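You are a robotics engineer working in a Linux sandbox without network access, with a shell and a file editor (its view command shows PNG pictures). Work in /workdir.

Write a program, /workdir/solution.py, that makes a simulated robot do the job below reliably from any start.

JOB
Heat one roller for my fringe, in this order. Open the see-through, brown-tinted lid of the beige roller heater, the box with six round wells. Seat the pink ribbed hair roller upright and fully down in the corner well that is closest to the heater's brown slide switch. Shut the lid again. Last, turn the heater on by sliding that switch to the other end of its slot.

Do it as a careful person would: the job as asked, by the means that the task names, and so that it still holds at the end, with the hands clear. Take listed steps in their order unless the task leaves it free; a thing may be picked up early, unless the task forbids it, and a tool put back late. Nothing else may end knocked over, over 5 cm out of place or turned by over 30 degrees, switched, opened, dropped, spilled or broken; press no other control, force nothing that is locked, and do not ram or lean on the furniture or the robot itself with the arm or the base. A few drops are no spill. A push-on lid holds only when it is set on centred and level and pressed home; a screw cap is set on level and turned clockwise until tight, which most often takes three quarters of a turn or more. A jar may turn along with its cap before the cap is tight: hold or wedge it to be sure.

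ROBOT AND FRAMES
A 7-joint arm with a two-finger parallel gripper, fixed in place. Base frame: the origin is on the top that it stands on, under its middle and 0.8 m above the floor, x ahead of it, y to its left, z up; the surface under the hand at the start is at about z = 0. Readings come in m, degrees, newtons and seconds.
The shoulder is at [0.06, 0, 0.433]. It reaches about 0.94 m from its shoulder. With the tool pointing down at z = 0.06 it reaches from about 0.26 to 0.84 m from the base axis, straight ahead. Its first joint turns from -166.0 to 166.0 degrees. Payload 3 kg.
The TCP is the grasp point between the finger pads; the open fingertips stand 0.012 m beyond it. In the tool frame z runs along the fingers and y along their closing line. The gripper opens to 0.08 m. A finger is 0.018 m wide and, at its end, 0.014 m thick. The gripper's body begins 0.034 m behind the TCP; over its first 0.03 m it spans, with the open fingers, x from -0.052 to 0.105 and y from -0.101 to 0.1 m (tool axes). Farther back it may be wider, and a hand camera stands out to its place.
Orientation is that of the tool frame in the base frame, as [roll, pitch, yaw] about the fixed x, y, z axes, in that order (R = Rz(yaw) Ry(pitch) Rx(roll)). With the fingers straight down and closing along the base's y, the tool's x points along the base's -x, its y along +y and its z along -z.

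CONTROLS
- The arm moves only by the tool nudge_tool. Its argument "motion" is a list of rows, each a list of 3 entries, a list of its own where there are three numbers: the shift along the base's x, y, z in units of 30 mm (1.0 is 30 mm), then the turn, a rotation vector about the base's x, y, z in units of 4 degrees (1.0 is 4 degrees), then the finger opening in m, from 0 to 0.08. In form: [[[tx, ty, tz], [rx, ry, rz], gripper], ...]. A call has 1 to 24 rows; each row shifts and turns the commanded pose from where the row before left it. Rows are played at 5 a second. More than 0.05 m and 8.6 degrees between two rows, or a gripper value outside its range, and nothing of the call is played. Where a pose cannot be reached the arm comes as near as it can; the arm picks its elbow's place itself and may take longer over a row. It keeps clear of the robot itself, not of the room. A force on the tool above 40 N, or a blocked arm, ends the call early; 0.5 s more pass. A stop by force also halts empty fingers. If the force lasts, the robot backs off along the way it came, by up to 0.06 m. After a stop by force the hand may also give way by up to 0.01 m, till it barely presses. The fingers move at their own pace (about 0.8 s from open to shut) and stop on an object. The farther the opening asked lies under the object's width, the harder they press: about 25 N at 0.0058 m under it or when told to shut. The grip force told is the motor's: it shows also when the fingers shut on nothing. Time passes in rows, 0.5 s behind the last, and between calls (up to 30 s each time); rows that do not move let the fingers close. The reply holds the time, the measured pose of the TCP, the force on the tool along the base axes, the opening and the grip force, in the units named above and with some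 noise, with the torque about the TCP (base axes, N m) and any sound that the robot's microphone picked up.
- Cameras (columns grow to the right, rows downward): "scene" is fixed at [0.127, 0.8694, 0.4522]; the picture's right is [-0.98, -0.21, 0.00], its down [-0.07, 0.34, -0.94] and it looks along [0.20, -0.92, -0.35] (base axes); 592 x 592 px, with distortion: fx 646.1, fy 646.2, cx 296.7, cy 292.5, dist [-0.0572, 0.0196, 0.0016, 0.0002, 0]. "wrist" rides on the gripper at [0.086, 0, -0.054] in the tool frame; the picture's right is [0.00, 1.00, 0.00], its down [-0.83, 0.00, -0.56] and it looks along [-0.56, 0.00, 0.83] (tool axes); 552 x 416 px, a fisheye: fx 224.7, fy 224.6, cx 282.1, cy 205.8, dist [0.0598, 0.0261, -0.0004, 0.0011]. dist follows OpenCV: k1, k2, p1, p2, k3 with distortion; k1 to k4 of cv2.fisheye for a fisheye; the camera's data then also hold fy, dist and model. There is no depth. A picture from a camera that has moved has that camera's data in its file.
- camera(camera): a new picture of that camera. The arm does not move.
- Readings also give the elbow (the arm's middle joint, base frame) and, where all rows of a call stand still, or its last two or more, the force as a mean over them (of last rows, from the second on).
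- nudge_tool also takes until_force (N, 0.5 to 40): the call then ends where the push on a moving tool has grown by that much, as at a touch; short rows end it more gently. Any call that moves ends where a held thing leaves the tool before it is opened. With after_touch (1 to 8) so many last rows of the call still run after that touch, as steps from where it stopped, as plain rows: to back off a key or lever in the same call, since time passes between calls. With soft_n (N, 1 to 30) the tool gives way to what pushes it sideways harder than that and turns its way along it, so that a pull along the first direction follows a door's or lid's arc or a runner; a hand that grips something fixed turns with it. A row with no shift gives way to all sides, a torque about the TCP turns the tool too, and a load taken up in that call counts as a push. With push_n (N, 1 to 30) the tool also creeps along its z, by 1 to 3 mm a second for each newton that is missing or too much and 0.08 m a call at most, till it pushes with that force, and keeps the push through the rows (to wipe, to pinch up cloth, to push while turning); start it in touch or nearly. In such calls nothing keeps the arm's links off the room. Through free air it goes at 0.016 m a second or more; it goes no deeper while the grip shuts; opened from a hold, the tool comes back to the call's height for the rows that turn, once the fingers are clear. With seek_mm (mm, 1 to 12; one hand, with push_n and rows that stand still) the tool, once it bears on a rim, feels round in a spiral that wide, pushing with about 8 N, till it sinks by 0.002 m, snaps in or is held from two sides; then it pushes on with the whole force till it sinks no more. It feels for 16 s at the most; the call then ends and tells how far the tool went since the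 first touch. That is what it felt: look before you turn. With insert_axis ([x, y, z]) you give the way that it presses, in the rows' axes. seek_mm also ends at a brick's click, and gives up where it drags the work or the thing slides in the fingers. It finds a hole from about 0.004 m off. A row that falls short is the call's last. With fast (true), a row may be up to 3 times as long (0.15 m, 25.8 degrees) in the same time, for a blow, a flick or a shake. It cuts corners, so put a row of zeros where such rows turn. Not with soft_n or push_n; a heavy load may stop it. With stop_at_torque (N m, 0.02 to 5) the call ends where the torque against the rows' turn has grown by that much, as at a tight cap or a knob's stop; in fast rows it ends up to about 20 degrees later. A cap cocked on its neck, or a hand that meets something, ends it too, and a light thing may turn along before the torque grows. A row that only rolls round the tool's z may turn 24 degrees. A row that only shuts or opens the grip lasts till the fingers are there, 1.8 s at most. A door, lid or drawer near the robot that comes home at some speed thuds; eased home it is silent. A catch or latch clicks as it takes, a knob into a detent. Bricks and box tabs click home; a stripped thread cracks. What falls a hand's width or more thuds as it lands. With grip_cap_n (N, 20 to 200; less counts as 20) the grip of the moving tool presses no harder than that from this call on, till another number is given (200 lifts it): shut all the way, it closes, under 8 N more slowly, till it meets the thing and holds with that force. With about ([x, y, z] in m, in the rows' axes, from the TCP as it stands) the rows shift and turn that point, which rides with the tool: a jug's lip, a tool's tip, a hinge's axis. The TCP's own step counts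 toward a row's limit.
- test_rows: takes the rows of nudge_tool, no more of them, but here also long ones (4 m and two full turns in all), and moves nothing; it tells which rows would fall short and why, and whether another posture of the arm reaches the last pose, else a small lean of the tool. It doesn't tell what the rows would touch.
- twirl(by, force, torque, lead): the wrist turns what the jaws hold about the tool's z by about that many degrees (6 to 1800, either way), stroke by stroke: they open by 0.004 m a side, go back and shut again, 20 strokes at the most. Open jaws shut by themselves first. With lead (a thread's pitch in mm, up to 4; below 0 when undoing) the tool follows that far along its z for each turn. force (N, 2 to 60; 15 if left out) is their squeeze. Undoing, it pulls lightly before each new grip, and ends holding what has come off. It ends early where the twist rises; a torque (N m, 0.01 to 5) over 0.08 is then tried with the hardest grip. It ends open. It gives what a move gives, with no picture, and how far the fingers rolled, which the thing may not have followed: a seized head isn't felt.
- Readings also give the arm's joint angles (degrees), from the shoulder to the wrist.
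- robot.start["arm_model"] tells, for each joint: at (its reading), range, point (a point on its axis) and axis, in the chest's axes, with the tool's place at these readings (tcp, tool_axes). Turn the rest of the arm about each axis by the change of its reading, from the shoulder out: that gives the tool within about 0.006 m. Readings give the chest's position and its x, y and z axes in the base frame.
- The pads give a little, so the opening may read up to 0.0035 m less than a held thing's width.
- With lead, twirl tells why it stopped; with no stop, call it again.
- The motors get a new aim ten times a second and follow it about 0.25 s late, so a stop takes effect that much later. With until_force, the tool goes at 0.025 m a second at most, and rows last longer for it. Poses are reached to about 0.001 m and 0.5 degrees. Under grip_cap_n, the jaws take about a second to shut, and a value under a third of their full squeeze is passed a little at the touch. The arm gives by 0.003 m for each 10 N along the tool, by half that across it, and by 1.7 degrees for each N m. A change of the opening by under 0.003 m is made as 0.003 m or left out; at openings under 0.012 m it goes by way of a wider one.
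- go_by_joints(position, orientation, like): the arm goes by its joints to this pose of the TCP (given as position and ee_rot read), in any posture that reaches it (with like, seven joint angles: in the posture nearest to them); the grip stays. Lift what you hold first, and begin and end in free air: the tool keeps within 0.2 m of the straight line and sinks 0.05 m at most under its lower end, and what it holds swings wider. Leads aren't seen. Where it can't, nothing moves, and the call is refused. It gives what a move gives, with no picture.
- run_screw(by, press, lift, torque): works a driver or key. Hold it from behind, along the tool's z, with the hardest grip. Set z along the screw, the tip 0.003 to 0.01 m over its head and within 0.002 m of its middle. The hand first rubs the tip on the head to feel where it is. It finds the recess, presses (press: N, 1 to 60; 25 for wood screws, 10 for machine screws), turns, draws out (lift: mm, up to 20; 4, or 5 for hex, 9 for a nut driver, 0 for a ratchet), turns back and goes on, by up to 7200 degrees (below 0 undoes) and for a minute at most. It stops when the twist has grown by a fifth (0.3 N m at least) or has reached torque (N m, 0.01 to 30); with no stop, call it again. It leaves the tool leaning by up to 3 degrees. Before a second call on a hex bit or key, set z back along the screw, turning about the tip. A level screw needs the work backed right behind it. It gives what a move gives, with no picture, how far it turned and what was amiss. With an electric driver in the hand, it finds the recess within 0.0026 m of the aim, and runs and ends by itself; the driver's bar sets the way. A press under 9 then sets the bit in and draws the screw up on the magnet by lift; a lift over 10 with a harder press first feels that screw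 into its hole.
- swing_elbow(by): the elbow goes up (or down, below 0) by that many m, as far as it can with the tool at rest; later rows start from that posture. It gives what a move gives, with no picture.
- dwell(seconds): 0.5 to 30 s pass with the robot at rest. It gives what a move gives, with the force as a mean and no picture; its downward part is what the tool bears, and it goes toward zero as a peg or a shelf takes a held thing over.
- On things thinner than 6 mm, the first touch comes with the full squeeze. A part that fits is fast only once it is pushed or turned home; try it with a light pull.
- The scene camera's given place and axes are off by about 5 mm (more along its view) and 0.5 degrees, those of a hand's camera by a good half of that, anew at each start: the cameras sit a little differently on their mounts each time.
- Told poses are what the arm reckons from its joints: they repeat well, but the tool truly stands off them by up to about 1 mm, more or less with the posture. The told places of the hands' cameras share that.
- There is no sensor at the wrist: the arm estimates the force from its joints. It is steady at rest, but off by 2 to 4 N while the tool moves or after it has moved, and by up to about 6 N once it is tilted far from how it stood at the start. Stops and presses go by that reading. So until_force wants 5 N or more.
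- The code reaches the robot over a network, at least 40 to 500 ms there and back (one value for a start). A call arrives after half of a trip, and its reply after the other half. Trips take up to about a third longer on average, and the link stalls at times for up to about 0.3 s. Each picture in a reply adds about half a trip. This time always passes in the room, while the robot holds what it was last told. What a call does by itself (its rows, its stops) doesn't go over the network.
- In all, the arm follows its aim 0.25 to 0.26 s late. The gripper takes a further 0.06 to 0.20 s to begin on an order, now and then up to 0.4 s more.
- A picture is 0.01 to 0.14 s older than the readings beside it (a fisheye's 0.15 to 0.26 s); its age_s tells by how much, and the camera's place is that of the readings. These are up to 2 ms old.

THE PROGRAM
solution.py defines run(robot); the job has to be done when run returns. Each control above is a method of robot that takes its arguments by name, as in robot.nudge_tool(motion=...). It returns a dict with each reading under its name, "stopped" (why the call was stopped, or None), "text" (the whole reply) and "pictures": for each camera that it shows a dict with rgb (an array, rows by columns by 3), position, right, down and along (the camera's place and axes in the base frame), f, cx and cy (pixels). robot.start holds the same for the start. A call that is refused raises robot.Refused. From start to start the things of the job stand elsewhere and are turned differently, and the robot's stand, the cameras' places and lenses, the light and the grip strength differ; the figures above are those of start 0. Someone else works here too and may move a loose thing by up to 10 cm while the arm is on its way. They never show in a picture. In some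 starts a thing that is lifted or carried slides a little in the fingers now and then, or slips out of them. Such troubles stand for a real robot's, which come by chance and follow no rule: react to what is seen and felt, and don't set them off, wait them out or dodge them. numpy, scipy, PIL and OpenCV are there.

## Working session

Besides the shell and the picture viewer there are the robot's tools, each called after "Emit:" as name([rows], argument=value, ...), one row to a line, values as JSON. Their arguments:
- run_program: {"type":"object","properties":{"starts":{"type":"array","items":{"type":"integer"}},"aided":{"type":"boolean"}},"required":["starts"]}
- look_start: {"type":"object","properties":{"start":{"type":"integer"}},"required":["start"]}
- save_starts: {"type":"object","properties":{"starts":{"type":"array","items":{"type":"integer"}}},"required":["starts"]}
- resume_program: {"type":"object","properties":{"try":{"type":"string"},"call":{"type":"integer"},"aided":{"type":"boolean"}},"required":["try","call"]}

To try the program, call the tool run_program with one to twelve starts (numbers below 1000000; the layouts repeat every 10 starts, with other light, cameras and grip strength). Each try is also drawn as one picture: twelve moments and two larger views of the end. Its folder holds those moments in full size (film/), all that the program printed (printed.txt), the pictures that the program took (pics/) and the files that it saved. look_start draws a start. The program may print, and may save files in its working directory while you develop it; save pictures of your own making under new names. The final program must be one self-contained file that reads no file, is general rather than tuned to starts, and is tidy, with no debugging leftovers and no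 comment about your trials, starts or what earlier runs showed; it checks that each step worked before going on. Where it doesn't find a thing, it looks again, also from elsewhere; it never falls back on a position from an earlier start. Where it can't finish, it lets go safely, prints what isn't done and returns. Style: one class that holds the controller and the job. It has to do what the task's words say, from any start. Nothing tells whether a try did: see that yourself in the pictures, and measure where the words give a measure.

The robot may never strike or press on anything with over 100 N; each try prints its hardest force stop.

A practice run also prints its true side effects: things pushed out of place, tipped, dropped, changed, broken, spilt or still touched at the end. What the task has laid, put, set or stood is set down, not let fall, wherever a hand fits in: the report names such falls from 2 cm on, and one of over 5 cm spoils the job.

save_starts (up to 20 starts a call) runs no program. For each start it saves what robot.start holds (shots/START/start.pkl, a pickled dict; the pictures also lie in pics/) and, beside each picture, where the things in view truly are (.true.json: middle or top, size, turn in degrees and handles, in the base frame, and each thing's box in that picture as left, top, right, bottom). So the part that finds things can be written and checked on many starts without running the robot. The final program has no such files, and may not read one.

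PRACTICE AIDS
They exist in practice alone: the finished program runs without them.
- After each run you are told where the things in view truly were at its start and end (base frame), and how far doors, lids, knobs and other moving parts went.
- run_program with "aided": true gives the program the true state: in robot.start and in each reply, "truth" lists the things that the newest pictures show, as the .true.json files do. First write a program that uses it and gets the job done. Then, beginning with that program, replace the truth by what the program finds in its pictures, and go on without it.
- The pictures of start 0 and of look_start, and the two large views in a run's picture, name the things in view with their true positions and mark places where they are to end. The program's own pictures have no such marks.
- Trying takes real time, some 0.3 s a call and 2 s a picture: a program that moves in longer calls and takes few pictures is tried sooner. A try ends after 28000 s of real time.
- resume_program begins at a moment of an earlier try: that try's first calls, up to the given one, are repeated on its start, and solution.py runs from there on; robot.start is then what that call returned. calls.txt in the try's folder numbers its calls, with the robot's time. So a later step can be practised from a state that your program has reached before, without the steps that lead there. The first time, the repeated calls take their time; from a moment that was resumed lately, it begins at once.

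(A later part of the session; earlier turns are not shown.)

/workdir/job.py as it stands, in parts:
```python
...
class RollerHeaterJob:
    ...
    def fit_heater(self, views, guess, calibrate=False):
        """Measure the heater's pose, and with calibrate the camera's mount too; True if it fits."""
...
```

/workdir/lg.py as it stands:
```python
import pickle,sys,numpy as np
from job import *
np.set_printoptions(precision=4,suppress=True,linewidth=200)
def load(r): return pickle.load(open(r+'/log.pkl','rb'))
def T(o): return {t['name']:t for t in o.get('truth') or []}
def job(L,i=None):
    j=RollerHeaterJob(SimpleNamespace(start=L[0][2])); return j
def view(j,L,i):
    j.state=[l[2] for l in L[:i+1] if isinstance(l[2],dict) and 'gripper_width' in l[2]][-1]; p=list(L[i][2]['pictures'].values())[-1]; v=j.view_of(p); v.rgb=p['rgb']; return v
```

Emit:
run_program(starts=[24,25,26,27], aided=true)

```text
start 24: the program ran to its end; ended at 364 s after 242 calls; force stops 0; side effects: none; picture: runs/012_start24/film.png
truly, at the start (base frame, m): roller heater lid middle [0.425, 0.254, 0.097], turned to -0.0 degrees (shut 0.0, open 100.0); pink hair roller middle [0.366, 0.595, 0.035], turned -99.0 degrees; front right roller well top [0.36, 0.231, 0.03], turned -135.0 degrees; roller heater switch middle [0.326, 0.277, 0.062], slid to 0.0 (shut 0.0, open 0.018); hot roller heater plug middle [0.546, 0.091, 0.24], turned -135.0 degrees; toothbrush charger plug middle [0.58, 0.125, 0.24], turned -135.0 degrees; small spray bottle trigger middle [0.328, -0.018, 0.18], turned to -0.0 degrees (shut 0.0, open 20.0); hot roller heater cord middle [0.421, 0.11, 0.031]; small spray bottle middle [0.315, -0.046, 0.112], turned -115.0 degrees; hot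 roller heater middle [0.412, 0.267, 0.028], turned -135.0 degrees; toothbrush head middle [0.508, 0.489, 0.193], turned -135.0 degrees
truly, at the end (base frame, m): roller heater lid middle [0.425, 0.253, 0.097], turned to -0.0 degrees (shut 0.0, open 100.0); pink hair roller middle [0.361, 0.23, 0.065], turned 66.0 degrees; front right roller well top [0.36, 0.23, 0.03], turned -135.0 degrees; roller heater switch middle [0.313, 0.263, 0.062], slid to 0.018 (shut 0.0, open 0.018); hot roller heater middle [0.412, 0.266, 0.028], turned -135.0 degrees; toothbrush head middle [0.508, 0.489, 0.193], turned -135.0 degrees; hand mirror middle [0.205, 0.288, 0.006], turned -89.0 degrees; toothbrush button middle [0.498, 0.499, 0.104], slid to -0.0 (shut 0.0, open 0.002); hot roller heater cord middle [0.421, 0.11, 0.031]; electric toothbrush middle [0.509, 0.488, 0.084], turned -135.0 degrees; lid middle [0.424, 0.53, 0.048], turned -125.0 degrees; hot roller heater plug middle [0.546, 0.091, 0.24], turned -135.0 degrees; toothbrush charger plug middle [0.58, 0.125, 0.24], turned -135.0 degrees; body butter jar middle [0.424, 0.53, 0.025], turned -125.0 degrees; toothbrush charger cord middle [0.665, 0.34, 0.025]; small spray bottle middle [0.315, -0.046, 0.112], turned -115.0 degrees
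truly, parts that move: roller heater lid turns from 0 (shut) to 100 (open) degrees: -0 at the start, -0 to 100 on the way, -0 at the end; roller heater switch slides from 0 (shut) to 18 (open) mm: 0 at the start, 0 to 18 on the way, 18 at the end; small spray bottle trigger turns from 0 (shut) to 20 (open) degrees: -0 at the start, -0 to -0 on the way, -0 at the end; toothbrush button slides from 0 (shut) to 2 (open) mm: -0 at the start, -0 to -0 on the way, -0 at the end; cleaner start key slides from 0 (shut) to 2 (open) mm: -0 at the start, -0 to -0 on the way, -0 at the end; jewelry cleaner lid turns from 0 (shut) to 104 (open) degrees: -0 at the start, -0 to -0 on the way, -0 at the end
Done: the roller is in its well, the lid is shut and the heater is on.

start 25: the program ran to its end; ended at 335 s after 250 calls; force stops 0; side effects: roller was dropped, not set down; picture: runs/012_start25/film.png
truly, at the start (base frame, m): roller heater lid middle [0.39, 0.218, 0.097], turned to -0.0 degrees (shut 0.0, open 100.0); pink hair roller middle [0.34, 0.569, 0.035], turned 61.0 degrees; roller heater switch middle [0.291, 0.241, 0.062], slid to 0.0 (shut 0.0, open 0.018); small spray bottle trigger middle [0.292, -0.053, 0.18], turned to -0.0 degrees (shut 0.0, open 20.0); hot roller heater plug middle [0.51, 0.056, 0.24], turned -135.0 degrees; toothbrush charger plug middle [0.544, 0.089, 0.24], turned -135.0 degrees; small spray bottle middle [0.279, -0.081, 0.112], turned -115.0 degrees; hot roller heater cord middle [0.386, 0.074, 0.031]
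truly, at the end (base frame, m): roller heater lid middle [0.478, 0.132, 0.122], turned to 100.0 degrees (shut 0.0, open 100.0); pink hair roller middle [0.247, 0.388, 0.017], turned 38.0 degrees; front right roller well top [0.326, 0.195, 0.03], turned -135.0 degrees; roller heater switch middle [0.292, 0.24, 0.062], slid to 0.0 (shut 0.0, open 0.018); hot roller heater middle [0.378, 0.231, 0.028], turned -135.0 degrees; lid middle [0.394, 0.497, 0.048], turned -123.0 degrees; hand mirror middle [0.171, 0.253, 0.006], turned -93.0 degrees; toothbrush button middle [0.463, 0.463, 0.104], slid to -0.0 (shut 0.0, open 0.002); toothbrush head middle [0.473, 0.454, 0.193], turned -135.0 degrees; body butter jar middle [0.394, 0.497, 0.025], turned -123.0 degrees; electric toothbrush middle [0.474, 0.453, 0.084], turned -135.0 degrees; hot roller heater cord middle [0.386, 0.074, 0.031]; toothbrush charger middle [0.615, 0.389, 0.017], turned -135.0 degrees; toothbrush charger plug middle [0.544, 0.089, 0.24], turned -135.0 degrees; hot roller heater plug middle [0.51, 0.056, 0.24], turned -135.0 degrees; toothbrush charger cord middle [0.629, 0.304, 0.025]
truly, parts that move: roller heater lid turns from 0 (shut) to 100 (open) degrees: -0 at the start, -0 to 100 on the way, 100 at the end; roller heater switch slides from 0 (shut) to 18 (open) mm: 0 at the start, 0 to 0 on the way, 0 at the end; small spray bottle trigger turns from 0 (shut) to 20 (open) degrees: -0 at the start, -0 to -0 on the way, -0 at the end; toothbrush button slides from 0 (shut) to 2 (open) mm: -0 at the start, -0 to -0 on the way, -0 at the end; cleaner start key slides from 0 (shut) to 2 (open) mm: -0 at the start, -0 to -0 on the way, -0 at the end; jewelry cleaner lid turns from 0 (shut) to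 104 (open) degrees: -0 at the start, -0 to -0 on the way, -0 at the end
Trouble: the roller could not be carried to its place.
The hand could not be drawn clear: the arm has no room for a move.
Trouble: the arm does not reach a pose that it needs.
The hand could not be drawn clear: the arm does not reach a pose that it needs.
Trouble: the arm does not reach a pose that it needs.
The hand could not be drawn clear: the arm does not reach a pose that it needs.
Not done: seat the roller, shut the lid, switch the heater on, check the lid and withdraw.

start 26: the program ran to its end; ended at 292 s after 181 calls; force stops 0; side effects: none; picture: runs/012_start26/film.png
truly, at the start (base frame, m): roller heater lid middle [0.425, 0.183, 0.097], turned to -0.0 degrees (shut 0.0, open 100.0); pink hair roller middle [0.312, 0.357, 0.035], turned -108.0 degrees; front right roller well top [0.36, 0.161, 0.03], turned -135.0 degrees; roller heater switch middle [0.326, 0.206, 0.062], slid to 0.0 (shut 0.0, open 0.018)
truly, at the end (base frame, m): roller heater lid middle [0.424, 0.181, 0.097], turned to -0.0 degrees (shut 0.0, open 100.0); pink hair roller middle [0.359, 0.158, 0.065], turned -109.0 degrees; front right roller well top [0.358, 0.159, 0.03], turned -135.0 degrees; roller heater switch middle [0.312, 0.192, 0.062], slid to 0.018 (shut 0.0, open 0.018); hot roller heater middle [0.41, 0.195, 0.028], turned -135.0 degrees; toothbrush head middle [0.508, 0.418, 0.193], turned -135.0 degrees; hand mirror middle [0.206, 0.218, 0.006], turned -93.0 degrees; toothbrush button middle [0.498, 0.428, 0.104], slid to -0.0 (shut 0.0, open 0.002); hot roller heater cord middle [0.421, 0.039, 0.031]; electric toothbrush middle [0.509, 0.417, 0.084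], turned -135.0 degrees; lid middle [0.424, 0.46, 0.048], turned -125.0 degrees; toothbrush charger plug middle [0.58, 0.054, 0.24], turned -135.0 degrees; body butter jar middle [0.424, 0.46, 0.025], turned -125.0 degrees; small spray bottle trigger middle [0.328, -0.089, 0.18], turned to -0.0 degrees (shut 0.0, open 20.0); toothbrush charger cord middle [0.665, 0.269, 0.025]; small spray bottle middle [0.315, -0.117, 0.112], turned -115.0 degrees
truly, parts that move: roller heater lid turns from 0 (shut) to 100 (open) degrees: -0 at the start, -0 to 100 on the way, -0 at the end; roller heater switch slides from 0 (shut) to 18 (open) mm: 0 at the start, 0 to 18 on the way, 18 at the end; small spray bottle trigger turns from 0 (shut) to 20 (open) degrees: -0 at the start, -0 to -0 on the way, -0 at the end; toothbrush button slides from 0 (shut) to 2 (open) mm: -0 at the start, -0 to -0 on the way, -0 at the end; cleaner start key slides from 0 (shut) to 2 (open) mm: -0 at the start, -0 to -0 on the way, -0 at the end; jewelry cleaner lid turns from 0 (shut) to 104 (open) degrees: -0 at the start, -0 to -0 on the way, -0 at the end
Done: the roller is in its well, the lid is shut and the heater is on.

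start 27: the program ran to its end; ended at 1034 s after 721 calls; force stops 0; side effects: none; picture: runs/012_start27/film.png
truly, at the start (base frame, m): roller heater lid middle [0.39, 0.218, 0.097], turned to -0.0 degrees (shut 0.0, open 100.0); pink hair roller middle [0.336, 0.559, 0.035], turned 37.0 degrees; front right roller well top [0.325, 0.196, 0.03], turned -135.0 degrees; roller heater switch middle [0.291, 0.241, 0.062], slid to 0.0 (shut 0.0, open 0.018); toothbrush head middle [0.473, 0.454, 0.193], turned -135.0 degrees; hand mirror middle [0.171, 0.253, 0.006], turned -93.0 degrees
truly, at the end (base frame, m): roller heater lid middle [0.478, 0.131, 0.122], turned to 100.0 degrees (shut 0.0, open 100.0); pink hair roller middle [0.367, 0.551, 0.017], turned -54.0 degrees; front right roller well top [0.326, 0.194, 0.03], turned -135.0 degrees; roller heater switch middle [0.292, 0.24, 0.062], slid to 0.0 (shut 0.0, open 0.018); toothbrush head middle [0.473, 0.454, 0.193], turned -135.0 degrees; toothbrush button middle [0.463, 0.463, 0.104], slid to -0.0 (shut 0.0, open 0.002); lid middle [0.387, 0.494, 0.048], turned -126.0 degrees; electric toothbrush middle [0.474, 0.453, 0.084], turned -135.0 degrees; body butter jar middle [0.387, 0.494, 0.025], turned -126.0 degrees; comb middle [0.513, 0.598, 0.002], turned -97.0 degrees; silver bangle middle [0.566, 0.728, 0.006], turned -135.0 degrees; toothbrush charger middle [0.615, 0.389, 0.017], turned -135.0 degrees; hot roller heater middle [0.378, 0.23, 0.028], turned -135.0 degrees; jewelry cleaner lid middle [0.759, 0.571, 0.107], turned to -0.0 degrees (shut 0.0, open 104.0); toothbrush charger cord middle [0.629, 0.304, 0.025]; jewelry cleaner middle [0.749, 0.581, 0.05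], turned -135.0 degrees
truly, parts that move: roller heater lid turns from 0 (shut) to 100 (open) degrees: -0 at the start, -0 to 100 on the way, 100 at the end; roller heater switch slides from 0 (shut) to 18 (open) mm: 0 at the start, 0 to 0 on the way, 0 at the end; small spray bottle trigger turns from 0 (shut) to 20 (open) degrees: -0 at the start, -0 to -0 on the way, -0 at the end; toothbrush button slides from 0 (shut) to 2 (open) mm: -0 at the start, -0 to -0 on the way, -0 at the end; cleaner start key slides from 0 (shut) to 2 (open) mm: -0 at the start, -0 to -0 on the way, -0 at the end; jewelry cleaner lid turns from 0 (shut) to 104 (open) degrees: -0 at the start, -0 to -0 on the way, -0 at the end
Trouble: the roller could not be seated.
Trouble: the roller could not be seated.
Trouble: the roller could not be seated.
Not done: seat the roller, shut the lid, switch the heater on, check the lid and withdraw.
```

```bash
cd /workdir
cat > tr.sh <<'EOF'
#!/bin/bash
sed -n "/${2:-DROP}/,\$p" runs/$1/trace.txt | grep -vE "^(map_heights|fit_heater.*True)" | sed -E -e "s/\{'like.*/LIKE/" -e 's/ 100.0 -?0.0//' -e "s/'out of reach, approached as far as the arm can': /OOR/" -e "s/\{'until_force.*changed by.*/TOUCH/" -e "s/\{'(grip_cap_n|until_force)': [0-9]+\}//" -e 's/ \[[0-9.]+s\]//' -e 's/ +/ /g' -e 's/([0-9]\.[0-9]{3})[0-9]/\1/g' | cut -c1-${3:-150}
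EOF
chmod +x tr.sh; ./tr.sh 012_start25 DROP 190 | sed -n '10,62p'
```

```text
 #95 128s [-0.019 -0.053 0.275] F [ 0. -1. -0.] w 0.08 0 q [ -8 -13 55 154 20 35 74] 
 #98 130s [ 0.050 -0.146 0.274] F [0. 1. 1.] w 0.08 0 q [ 12 -28 55 163 36 40 78] 
 #101 132s [-0.019 -0.224 0.275] F [-0. 1. -1.] w 0.08 0 q [ -8 -13 77 148 21 37 96] 
 #104 135s [-0.119 -0.144 0.275] F [ 2. -2. -2.] w 0.08 0 q [-58 -20 113 134 28 42 79] 
fit_roller ('c [0.26 0.386 0.012] ax [ 0.491 -0.82 0.295] errH [ 0.6 0.6 -4.4] tilt 90', 0.66)
fit_roller ('c [0.26 0.386 0.013] ax [-0.48 0.84 -0.255] errH [ 0.4 0.4 -3.9] tilt 90', 0.68)
locate_roller c [0.26 0.386 0.013] ax [-0.48 0.84 -0.255]
 #107 140s [-0.119 -0.144 0.274] F [-0. 1. 1.] w 0.08 0 q [-48 -35 102 132 47 50 67] LIKE
limber True
can_follow True
choose_grip (np.float64(-15.85423538176924), 0, 0.06, np.float64(0.1439701327053148))
 #109 143s [-0.030 -0.191 0.071] F [ 1. -1. 0.] w 0.060 0 q [-66 -44 141 136 77 27 69] 
fit_roller ('c [0.258 0.387 0.015] ax [-0.543 0.84 0.01 ] errH [ 0.4 -1.2 -1.6] tilt 90', 0.97)
 #112 145s [-0.030 -0.193 0.075 ] F [ 2. -0. -0.] w 0.060 0 q [-66 -44 142 136 76 26 70] 
 #113 146s [-0.029 -0.193 0.073] F [ 1. -0. 0.] w 0.060 0 q [-66 -44 142 136 76 26 70] 
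 #114 149s [-0.030 -0.194 0.019] F [0. 0. 1.] w 0.060 0 q [-68 -54 145 130 87 28 63] 
 #115 150s [-0.030 -0.194 0.019] F [ 1. -0. 0.] w 0.060 0 q [-68 -54 145 130 87 28 63] 
 #116 151s [-0.030 -0.192 0.020] F [ 1. -1. 0.] w 0.060 0 q [-68 -54 145 130 87 28 63] 
 #117 152s [-0.030 -0.192 0.020] F [ 2. -1. 1.] w 0.032 39 q [-68 -54 145 130 87 28 63] 
 #118 153s [-0.030 -0.192 0.034] F [ 1. 0. -1.] w 0.032 40 q [-67 -52 143 132 85 28 64] 
fit_roller ('c [0.258 0.387 0.029] ax [-0.539 0.842 0.008] errH [ 0.6 -1. -1.6] tilt 90', 0.98)
fit_roller ('c [0.258 0.387 0.029] ax [-0.539 0.842 0.007] errH [ 0.6 -1. -1.6] tilt 90', 0.98)
roller_in_hand c [ 0.000 -0.000 0.005] ax [ 0.999 -0.053 -0.006]
pick_roller c [ 0.000 -0.000 0.005] ax [ 0.999 -0.053 -0.006]
 #121 157s [-0.029 -0.192 0.110] F [-1. -0. -2.] w 0.032 39 q [-59 -40 133 140 72 30 73] 
limber True
 #122 159s [-0.060 -0.27 0.110] F [1. 1. 0.] w 0.031 40 q [-56 -45 134 130 66 34 86] 
 #123 160s [-0.060 -0.270 0.109] F [ 1. -1. -1.] w 0.031 40 q [-57 -44 135 130 64 33 72] 
 #124 162s [-0.059 -0.269 0.029] F [ 2. 0. -0.] w 0.031 40 q [-65 -54 145 123 75 28 64] 
 #125 163s [-0.060 -0.27 0.019] F [1. 1. 2.] w 0.031 39 q [-66 -56 146 122 76 28 64] 
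 #126 165s [-0.060 -0.269 0.018] F [ 0. 0. -0.] w 0.048 0 q [-66 -56 146 122 76 28 64] 
 #127 166s [-0.060 -0.269 0.064 ] F [ 0. 0. -1.] w 0.048 0 q [-62 -50 141 126 71 31 67] 
lay_down [-0.06 -0.27]
 #128 168s [-0.06 -0.269 0.275 ] F [ 0. 1. -0.] w 0.08 0 q [-31 -24 102 137 36 43 90] 
limber True
 #129 170s [-0.060 -0.179 0.275] F [ 0. -0. 0.] w 0.08 0 q [-30 -20 93 143 32 41 81] 
 #132 172s [ 0.040 -0.270 0.274] F [-1. 0. 0.] w 0.08 0 q [ 5 -29 77 152 43 44 90] 
 #135 175s [-0.060 -0.350 0.275 ] F [ 0. 0. -0.] w 0.08 0 q [-36 -26 114 129 34 46 99] 
 #138 178s [-0.16 -0.270 0.274] F [1. 0. 0.] w 0.08 0 q [-57 -33 120 118 38 51 86] 
fit_roller ('c [0.222 0.459 0.014] ax [-0.738 0.675 0.02 ] errH [ 1. -0.8 -2.9] tilt 90', 0.89)
fit_roller ('c [0.222 0.459 0.014] ax [-0.738 0.675 0.02 ] errH [ 1. -0.8 -2.9] tilt 90', 0.89)
locate_roller c [0.222 0.459 0.014] ax [-0.738 0.675 0.02 ]
limber True
can_follow True
choose_grip (np.float64(181.960676366456), 44, 0.06, np.float64(0.009640813577064))
 #142 187s [-0.070 -0.285 0.275] F [ 0. -1. -0.] w 0.058 0 q [-65 -10 137 135 10 38 -48] 
 #143 191s [-0.055 -0.287 0.068] F [ 0. -0. 0.] w 0.058 0 q [-63 -53 147 114 -8 49 -43] 
fit_roller ('c [0.223 0.460 0.016 ] ax [-0.736 0.676 0.007] errH [ 81.1 -74.6 -1. ] tilt 90', 0.28)
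pick_roller None
 #146 194s [-0.055 -0.288 0.274] F [-0. 1. -2.] w 0.08 0 q [-52 -26 134 120 -19 68 -46] 
limber True
 #147 200s [-0.056 -0.198 0.275 ] F [ 2. -2. -0.] w 0.08 0 q [-45 -26 102 133 41 63 45] 
 #148 202s [-0.056 -0.179 0.275 ] F [ 1. 0. -1.] w 0.08 0 q [-29 -28 92 143 43 45 74] 
```

```bash
cd /workdir && ./tr.sh 012_start27 DROP 130 | sed -n '1,48p'; python3 an.py 012_start24 | head -2 | cut -c1-900
```

```text
DROP at carry 5
 #112 149s [-0.138 -0.225 0.132 ] F [-1. -1. -0.] w 0.0 32 q [ 89 35 -24 124 31 26 85] {'stopped in row 5': 'the held thing left t
 #113 151s [-0.138 -0.225 0.131] F [-0. -0. -0.] w 0.050 0 q [ 89 35 -24 124 31 26 85] 
 #114 152s [-0.138 -0.225 0.131] F [-1. -1. -0.] w 0.0 32 q [ 89 35 -24 124 31 26 85] 
 #115 154s [-0.139 -0.224 0.275] F [-1. -1. -1.] w 0.08 0 q [ 98 16 -36 127 14 41 97] 
limber True
 #116 156s [-0.137 -0.134 0.274] F [-0. -1. -0.] w 0.08 0 q [ 91 13 -38 131 13 40 88] 
 #119 159s [-0.039 -0.225 0.274] F [-0. 1. -0.] w 0.08 0 q [100 0 -34 145 -1 35 112] 
 #122 162s [-0.139 -0.305 0.274] F [ 0. -0. -3.] w 0.08 0 q [101 20 -32 120 16 44 104] 
 #125 164s [-0.238 -0.224 0.275] F [ 2. -0. -1.] w 0.08 0 q [ 88 31 -32 104 21 51 91] 
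fit_roller ('c [0.365 0.551 0.015] ax [0.812 0.583 0.015] errH [ 1. -1.2 -1.7] tilt 90', 0.99)
fit_roller ('c [0.365 0.551 0.015] ax [0.812 0.584 0.014] errH [ 1. -1.2 -1.7] tilt 90', 0.99)
locate_roller c [0.365 0.551 0.015] ax [0.812 0.584 0.014]
limber True
 #128 168s [-0.22 -0.143 0.275] F [-0. -1. -2.] w 0.08 0 q [ 85 26 -34 112 20 47 84] 
 #131 171s [-0.119 -0.234 0.276 ] F [-0. 0. -2.] w 0.08 0 q [100 13 -36 130 12 40 100] 
 #134 174s [-0.219 -0.314 0.274] F [0. 0. 1.] w 0.08 0 q [ 94 33 -30 101 20 52 100] 
 #137 177s [-0.279 -0.227 0.275] F [-0. 0. -0.] w 0.08 0 q [ 83 38 -29 93 21 55 91] 
fit_roller ('c [0.365 0.551 0.015] ax [ 0.815 0.58 -0.019] errH [ 1.1 -1.4 -1.2] tilt 90', 0.99)
fit_roller ('c [0.365 0.551 0.015] ax [ 0.815 0.58 -0.019] errH [ 1.1 -1.4 -1.2] tilt 90', 0.99)
locate_roller c [0.365 0.551 0.015] ax [ 0.815 0.58 -0.019]
limber False
limber True
can_follow True
choose_grip (np.float64(80.053027260783), 0, 0.046, np.float64(1.507629341861208))
 #141 185s [-0.22 -0.235 0.075] F [ 0. 0. -1.] w 0.046 0 q [ 73 49 -11 104 17 29 15] 
fit_roller ('c [0.363 0.550 0.017] ax [ 0.812 0.583 -0.024] errH [ 2.5 -1.9 0.4] tilt 90', 1.0)
 #144 187s [-0.217 -0.234 0.075] F [-0. -0. -1.] w 0.046 0 q [ 73 49 -11 104 17 29 15] 
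 #145 188s [-0.218 -0.234 0.065] F [ 0. -0. -0.] w 0.046 0 q [ 72 50 -10 103 18 28 14] TOUCH
 #146 190s [-0.218 -0.234 0.065] F [-0. 0. 1.] w 0.046 0 q [ 72 50 -10 103 17 28 14] TOUCH
pick_roller None
 #147 192s [-0.217 -0.233 0.274] F [ 1. -0. -2.] w 0.08 0 q [ 75 25 -15 109 9 47 20] 
limber True
 #148 195s [-0.219 -0.145 0.275 ] F [ 0. 0. -0.] w 0.08 0 q [ 83 26 -32 112 19 48 86] 
 #151 198s [-0.117 -0.234 0.274] F [ 1. -0. -1.] w 0.08 0 q [ 96 12 -32 130 10 39 102] 
 #154 201s [-0.219 -0.313 0.274] F [-0. 0. -1.] w 0.08 0 q [ 92 32 -27 102 18 51 101] 
 #157 203s [-0.280 -0.227 0.274] F [-0. 0. 0.] w 0.08 0 q [ 82 38 -28 93 21 55 91] 
fit_roller ('c [0.365 0.551 0.015] ax [ 0.812 0.583 -0.014] errH [ 1.1 -1.3 -1.1] tilt 90', 0.99)
fit_roller ('c [0.365 0.551 0.015] ax [ 0.812 0.583 -0.014] errH [ 1.1 -1.3 -1.1] tilt 90', 0.99)
locate_roller c [0.365 0.551 0.015] ax [ 0.812 0.583 -0.014]
limber False
limber True
can_follow True
choose_grip (np.float64(80.2936253692171), 0, 0.046, np.float64(1.748225473951846))
 #161 212s [-0.219 -0.234 0.074] F [-0. 1. -0.] w 0.046 0 q [ 71 49 -10 104 15 29 16] 
fit_roller ('c [0.363 0.550 0.017] ax [ 0.812 0.584 -0.019] errH [ 2.7 -1.9 0.4] tilt 90', 1.0)
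 #164 214s [-0.218 -0.234 0.076] F [ 0. 1. -1.] w 0.046 0 q [ 71 48 -10 104 15 29 16] 
 #165 214s [-0.217 -0.235 0.076] F [-1. 1. -1.] w 0.046 0 q [ 71 48 -10 104 15 29 16] 
== runs/012_start24 Done: the roller is in its well, the lid is shut and the heater is on.
   choose_grip [0.3s] (np.float64(0.0), 0, 0.06, np.float64(0.0)) | DROP at carry 5 | choose_grip [0.1s] (np.float64(177.63885976647782), 45, 0.046, np.float64(0.25377469535305 | #118 z0.0231 touch | #119 z0.0224 touch | pick_roller [0.4s] None | choose_grip [0.1s] (np.float64(177.57506179803556), 43, 0.046, np.float64(0.22115721485365 | #141 z0.0233 touch | #142 z0.0228 touch | pick_roller [0.5s] None | choose_grip [0.1s] (np.float64(177.61309289241024), 44, 0.046, np.float64(0.45742140670380 |    REFUSED go_by_joints it found no way there; nothing moved | LOWMARGIN -6 | LOWMARGIN 2 | #186 z0.0829 touch | #187 z0.0829 touch | #217 z0.1301 touch
```

```bash
cd /workdir && ./tr.sh 012_start27 choose_grip 150 | sed -n '1,/DROP/p' | grep -vE "w 0.08 |limber|can_follow" | cut -c1-140 | sed -E 's/q \[[^]]*\]//'; python3 - <<'EOF'
from lg import *
L=load('runs/012_start27')
for i,l in enumerate(L[:125]):
    if isinstance(l[2],dict) and (l[2].get('stopped') or 'heard' in l[2]) and i>50: print(i,l[2]['stopped'],l[2].get('heard'))
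EOF
./tr.sh 012_start25 '#148 ' 200 | grep -vE "w 0.08 |limber T|can_follow T" | sed -n '1,34p'
```

```text
choose_grip (np.float64(30.0), 0, 0.06, np.float64(0.01521005886429073))
 #71 100s [-0.204 -0.262 0.097] F [-0. 0. 1.] w 0.060 0  
fit_roller ('c [0.333 0.560 0.034 ] ax [-0.005 0.005 1. ] errH [ 0.6 -3.3 -1. ] tilt 0', 0.98)
 #74 102s [-0.203 -0.263 0.099] F [-1. -1. 0.] w 0.060 0  
 #75 105s [-0.203 -0.264 0.045] F [-1. 0. 0.] w 0.060 0  
 #76 106s [-0.204 -0.263 0.045] F [-0. 0. -1.] w 0.060 0  
 #77 107s [-0.203 -0.263 0.044] F [-1. -0. -1.] w 0.060 0  
 #78 109s [-0.203 -0.263 0.044] F [-1. -0. -1.] w 0.032 42  
 #79 110s [-0.202 -0.263 0.059 ] F [-0. 1. -3.] w 0.032 42  
fit_roller ('c [0.332 0.560 0.048] ax [-0.012 0.004 1. ] errH [ 0.2 -2.9 -1.3] tilt 0', 0.92)
fit_roller ('c [0.332 0.560 0.048] ax [-0.014 0.005 1. ] errH [ 0.3 -3. -1.3] tilt 0', 0.92)
roller_in_hand c [ 0.000 -0. 0.011 ] ax [ 0.011 -0.001 -1. ]
pick_roller c [ 0.000 -0. 0.011 ] ax [ 0.011 -0.001 -1. ]
 #82 113s [-0.203 -0.263 0.124] F [ 0. -1. -1.] w 0.0 32  {'stopped in row 4': 'the held thing left the tool; the
fit_roller ('c [0.334 0.560 0.032] ax [0.006 0.008 1. ] errH [ 0.4 -2.2 -2.3] tilt 0', 1.0)
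fit_roller ('c [0.334 0.560 0.032] ax [0.006 0.008 1. ] errH [ 0.4 -2.2 -2.3] tilt 0', 0.99)
locate_roller c [0.334 0.560 0.032] ax [0.006 0.008 1. ]
choose_grip (np.float64(0.0), 0, 0.06, np.float64(0.05867062152667304))
 #99 134s [-0.204 -0.262 0.098] F [ 1. -0. -0.] w 0.06 0  
fit_roller ('c [0.334 0.561 0.034] ax [-0.009 0.011 1. ] errH [-0.7 -3.2 -0.5] tilt 0', 0.9)
 #102 136s [-0.204 -0.263 0.099] F [ 1. 1. -1.] w 0.06 0  
 #103 137s [-0.204 -0.263 0.100] F [ 1. 1. -1.] w 0.06 0  
 #104 140s [-0.205 -0.264 0.046] F [ 0. -0. 0.] w 0.06 0  
 #105 141s [-0.204 -0.264 0.045 ] F [-0. -0. 0.] w 0.06 0  
 #106 142s [-0.204 -0.263 0.045] F [-0. -0. 0.] w 0.06 0  
 #107 143s [-0.205 -0.263 0.045] F [ 0. -0. -0.] w 0.031 42  
 #108 145s [-0.205 -0.263 0.06 ] F [ 1. 1. -2.] w 0.031 42  
fit_roller ('c [0.335 0.562 0.048] ax [-0.015 0.016 1. ] errH [-0. -2.8 -0.5] tilt 0', 0.96)
fit_roller ('c [0.335 0.562 0.048] ax [-0.015 0.017 1. ] errH [-0. -2.9 -0.5] tilt 0', 0.96)
roller_in_hand c [ 0.000 -0.000 0.011] ax [ 0.021 0.003 -1. ]
pick_roller c [ 0.000 -0.000 0.011] ax [ 0.021 0.003 -1. ]
 #111 148s [-0.204 -0.263 0.132 ] F [-0. 0. -1.] w 0.031 42  
DROP at carry 5
82 stopped in row 4: the held thing left the tool; the commanded pose is now the measured one None
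112 stopped in row 5: the held thing left the tool; the commanded pose is now the measured one None
fit_roller ('c [0.331 0.467 0.014] ax [-0.291 -0.956 0.031] errH [ 0.7 -2.1 -2.4] tilt 90', 0.83)
fit_roller ('c [0.331 0.467 0.014] ax [ 0.301 0.954 -0.022] errH [ 0.6 -2.2 -2.2] tilt 90', 0.8)
locate_roller c [0.331 0.467 0.014] ax [ 0.301 0.954 -0.022]
fit_roller ('c [0.331 0.466 0.015] ax [0.278 0.96 0.045] errH [ 0.8 -1.8 -1.3] tilt 90', 0.84)
fit_roller ('c [0.331 0.466 0.015] ax [0.278 0.96 0.045] errH [ 0.8 -1.8 -1.3] tilt 90', 0.84)
locate_roller c [0.331 0.466 0.015] ax [0.278 0.96 0.045]
limber False
choose_grip (np.float64(118.2672909225033), 0, 0.046, np.float64(0.596756438584157))
 #175 234s [-0.137 -0.197 0.102] F [ 1. -1. 0.] w 0.045 0 q [-72 -49 136 121 61 36 -54] 
 #176 234s [-0.138 -0.197 0.075] F [ 0. -0. 2.] w 0.045 0 q [-74 -52 139 119 64 35 -56] 
fit_roller ('c [0.332 0.464 0.017 ] ax [ 0.279 0.959 -0.049] errH [ 1.5 0.6 -0. ] tilt 90', 0.94)
 #179 236s [-0.136 -0.194 0.076] F [ 1. -0. 0.] w 0.045 0 q [-74 -52 139 119 65 35 -56] 
 #180 240s [-0.136 -0.194 0.029] F [ 1. 0. -1.] w 0.045 0 q [-78 -58 144 115 69 32 -58] TOUCH
 #181 241s [-0.135 -0.195 0.021] F [-0. -1. -0.] w 0.045 0 q [-79 -59 145 114 69 32 -59] 
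 #182 242s [-0.137 -0.194 0.020] F [ 1. -1. -0.] w 0.045 0 q [-79 -59 145 114 69 32 -59] 
 #183 242s [-0.136 -0.195 0.020] F [ 1. -1. 0.] w 0.045 0 q [-79 -59 145 114 69 32 -58] 
 #184 244s [-0.136 -0.194 0.021] F [ 2. -0. 4.] w 0.031 40 q [-79 -58 145 114 70 32 -59] 
 #185 246s [-0.136 -0.194 0.036] F [ 0. 0. -2.] w 0.031 40 q [-78 -57 144 116 68 33 -58] 
fit_roller ('c [0.332 0.463 0.029] ax [ 0.279 0.959 -0.04 ] errH [ 2.1 0.9 -1.1] tilt 90', 0.97)
fit_roller ('c [0.332 0.463 0.029] ax [ 0.279 0.959 -0.039] errH [ 2.1 0.9 -1.1] tilt 90', 0.97)
roller_in_hand c [ 0.001 -0. 0.006] ax [-0.999 0.006 0.045]
pick_roller c [ 0.001 -0. 0.006] ax [-0.999 0.006 0.045]
 #188 250s [-0.136 -0.194 0.110] F [ 1. -2. -2.] w 0.031 39 q [-71 -48 135 122 61 37 -54] 
 #189 251s [-0.136 -0.195 0.111 ] F [ 0. 0. -1.] w 0.031 40 q [-64 -54 128 121 70 44 -58] LIKE
 #190 253s [-0.060 -0.239 0.11 ] F [-1. -1. -0.] w 0.031 40 q [-53 -48 128 132 73 38 -55] 
 #191 255s [-0.060 -0.241 0.109] F [ 1. -1. 0.] w 0.031 41 q [ -59 -43 134 132 71 34 -118] 
 #192 257s [-0.060 -0.241 0.031] F [ 2. -1. -0.] w 0.031 39 q [ -66 -54 144 125 81 31 -125] 
 #193 259s [-0.059 -0.239 0.023] F [-0. 1. 3.] w 0.031 40 q [ -67 -55 144 124 82 31 -126] TOUCH
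 #194 260s [-0.059 -0.240 0.023] F [-0. 1. 1.] w 0.031 40 q [ -67 -55 144 124 82 31 -125] TOUCH
 #195 261s [-0.059 -0.240 0.023] F [-0. 1. 1.] w 0.048 0 q [ -67 -55 144 124 82 31 -125] 
 #196 262s [-0.059 -0.240 0.068] F [ 0. -1. -2.] w 0.048 0 q [ -63 -49 139 129 77 33 -122] 
lay_down [-0.06 -0.24]
fit_roller ('c [0.240 0.441 0.014] ax [-0.714 0.7 0.004] errH [ 1.5 -1.9 -2.5] tilt 90', 0.93)
fit_roller ('c [0.240 0.441 0.014] ax [-0.714 0.7 0.005] errH [ 1.5 -1.9 -2.5] tilt 90', 0.93)
```

```bash
cd /workdir && ls && wc -l job.py dev.py drop.py && cat mkdev.sh drop.py dev.py
```

```text
an.py
ba.pkl
ba.py
ba2.py
base_dev.py
dev.py
drop.py
e1.py
e2.py
e3.py
iktest.py
job.py
job_v1.py
job_v2.py
kin.py
ld.py
lg.py
mk.sh
mkdev.sh
mont.py
ov.py
pics
pv.py
runs
shots
solution.py
sp.sh
start0
t0.py
t1.py
t10.py
t11.py
t12.py
t13.py
t2.py
t3.py
t4.py
t5.py
t6.py
t7.py
t8.py
t9.py
tr.py
tr.sh
v
vis.py
 1293 job.py
   75 dev.py
   20 drop.py
 1388 total
#!/bin/bash
cat job.py dev.py $1 > solution.py

# dev only: let the roller fall at a chosen point of the carry, to exercise the recovery
_run = run
def run(robot):
    rec = Rec(robot); job = RollerHeaterJob(rec); rec.job = job; instrument(job, rec)
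    n = [0]; c0 = job.carry
    k = int(abs(robot.start['position'][0]) * 1e4 + abs(robot.start['position'][1]) * 1e4) % len(WHEN)
    def carry(*poses, **kw):
        n[0] += 1
        if n[0] == WHEN[k]:
            dprint('DROP at carry', n[0])
            way = between(job.tool, poses[-1:], 0.02); way = way[:max(1, int(len(way) * (0.25 + 0.6 * (abs(robot.start["position"][1]) * 1e3 % 1))))]; start = job.tool
            job.play(start, way[:-1] or [start]); job.opening = 0.05; job.play(job.tool, [job.tool]); job.opening = 0; job.play(job.tool, [job.tool] * 2)
            return False
        return c0(*poses, **kw)
    job.carry = carry
    try: job.run()
    except Exception: traceback.print_exc(file=__import__('sys').stdout)
    finally: pickle.dump(rec.log, open('log.pkl', 'wb'))
WHEN = [5]


# ======================= dev wrapper =======================
import pickle, time, traceback, functools
_trace = open('trace.txt', 'w'); _print = print
def dprint(*a): _print(*a, file=_trace); _trace.flush()
np.set_printoptions(precision=4, suppress=True, linewidth=220)
class Rec:
    def __init__(s, robot):
        s.r = robot; s.start = robot.start; s.Refused = robot.Refused; s.log = [('start', {}, dict(robot.start))]; s.T = {}; s.job = None; s.note(robot.start)
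    def note(s, o):
        for t in o.get('truth') or []: s.T[t['name']] = t
    def __getattr__(s, name):
        def call(**kw):
            try: o = getattr(s.r, name)(**kw)
            except s.Refused as e:
                s.log.append((name, kw, ('refused', str(e)))); dprint('   REFUSED', name, e); raise
            s.log.append((name, kw, dict(o))); s.note(o)
            if name not in ('camera', 'dwell') and 'position' in o:
                H = s.job.heater if s.job.heater is not None else np.eye(4)
                ex = {k: v for k, v in o.items() if k not in ('stopped','text','clock','position','ee_rot','force','mean force','ft_torque','gripper_width','gripper_force','joint angles','elbow',"joints allow a turn about the tool's z of",'chest position','chest axes','truth','pictures')}
                op = {k: (np.round(v) if k == 'like' else v) for k, v in kw.items() if k not in ('motion', 'position', 'orientation')}
                lid = s.T.get('roller heater lid', {}).get('now', ''); sw = s.T.get('roller heater switch', {}).get('now', '')
                dprint(f"  #{len(s.log)-1} {o['clock']:.0f}s", place(inverse(H), o['position']), 'F', np.round(H[:3, :3].T @ o['force']), 'w', o['gripper_width'], round(o['gripper_force']), 'q', np.round(o['joint angles']).astype(int), lid, sw, op or '', ex or '', (o['stopped'] or '')[:90])
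            return o
        return call
def trueH(T):
    l = T.get('roller heater lid')
    if not l: return None
    w = np.array(T['front right roller well']['top']); k = np.array(l['pivot']); ax = l['axis']; yaw = np.arctan2(-ax[1], -ax[0])
    R = frame(turn=(0, 0, yaw)); c = (w - place(R, (0.0617, -0.0122, 0.03)) + k - place(R, (0, 0.0905, 0.058))) / 2
    return frame(c * (1, 1, 0)) @ R
def desc(p): return None if p is None else f"c {p[:3,3]} ax {np.round(p[:3,2],3)}"
def instrument(job, rec):
    def wrap(name, show):
        if not hasattr(job, name): return
        f = getattr(job, name)
        def g(*a, **k):
            t = time.process_time(); r = f(*a, **k)
            try: dprint(f'{name} [{time.process_time()-t:.1f}s]', show(r, a))
            except Exception: traceback.print_exc()
            return r
        setattr(job, name, g)
    last = {}
    m0 = job.move
    def move(*poses, step=0.03, **k):
        m = job.margin(job.joints, job.route(poses, step))
        if m < 3: dprint('LOWMARGIN', round(m))
        return m0(*poses, step=step, **k)
    job.move = move
    f0 = job.fit
    def fit(*a, **k):
        r = f0(*a, **k); last['s'] = r[1].tolist(); return r
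    job.fit = fit
    def heater(r, a):
        H = trueH(rec.T); e = ''
        if H is not None and job.heater is not None:
            D = inverse(H) @ job.heater; e = f'err {np.round(D[:3,3]*1000,1)} {np.degrees(D[1,0]):.1f}'
        return f"{r} {e} {last['s']} at {None if job.heater is None else job.heater[:3,3]}"
    def rol(r, a):
        t = rec.T.get('pink hair roller'); e = ''
        if t and r is not None: e = f"errH {np.round(job.heater[:3,:3].T@(r[:3,3]-t['centre'])*1000,1)} tilt {t['tilt']}"
        return f"{desc(r)} {e}"
    wrap('fit_heater', heater); wrap('calibrate_on_pads', lambda r, a: job.mount[:3, 3]); wrap('spot_lid', lambda r, a: r)
    wrap('match_ledge', lambda r, a: None if r is None else (r[:3, 3], round(np.degrees(np.arctan2(r[1, 0], r[0, 0])))))
    wrap('measure_lid', lambda r, a: (r, rec.T.get('roller heater lid', {}).get('now'), last['s']))
    wrap('measure_knob', lambda r, a: (r, rec.T.get('roller heater switch', {}).get('now'), last['s']))
    wrap('fit_roller', lambda r, a: (rol(r[0], a), round(float(r[1]), 2))); wrap('map_heights', lambda r, a: ''); wrap('locate_roller', lambda r, a: desc(r)); wrap('seen_seated', lambda r, a: r); wrap('lay_down', lambda r, a: r); wrap('pick_roller', lambda r, a: desc(r))
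    wrap('roller_in_hand', lambda r, a: desc(r)); wrap('limber', lambda r, a: r); wrap('can_follow', lambda r, a: r); wrap('choose_grip', lambda r, a: (job.yaw_of(r), round(slant(r[:3,2])), job.opening, job.crowding(r, job.opening))); wrap('survey', lambda r, a: (job.mount[:3, 3], cv2.Rodrigues(job.mount[:3, :3])[0].ravel()))
def run(robot):
    rec = Rec(robot); job = RollerHeaterJob(rec); rec.job = job; instrument(job, rec)
    try: job.run()
    except Exception: traceback.print_exc(file=__import__('sys').stdout)
    finally:
        if 'replay' not in vars(robot): pickle.dump(rec.log, open('log.pkl', 'wb'))
```

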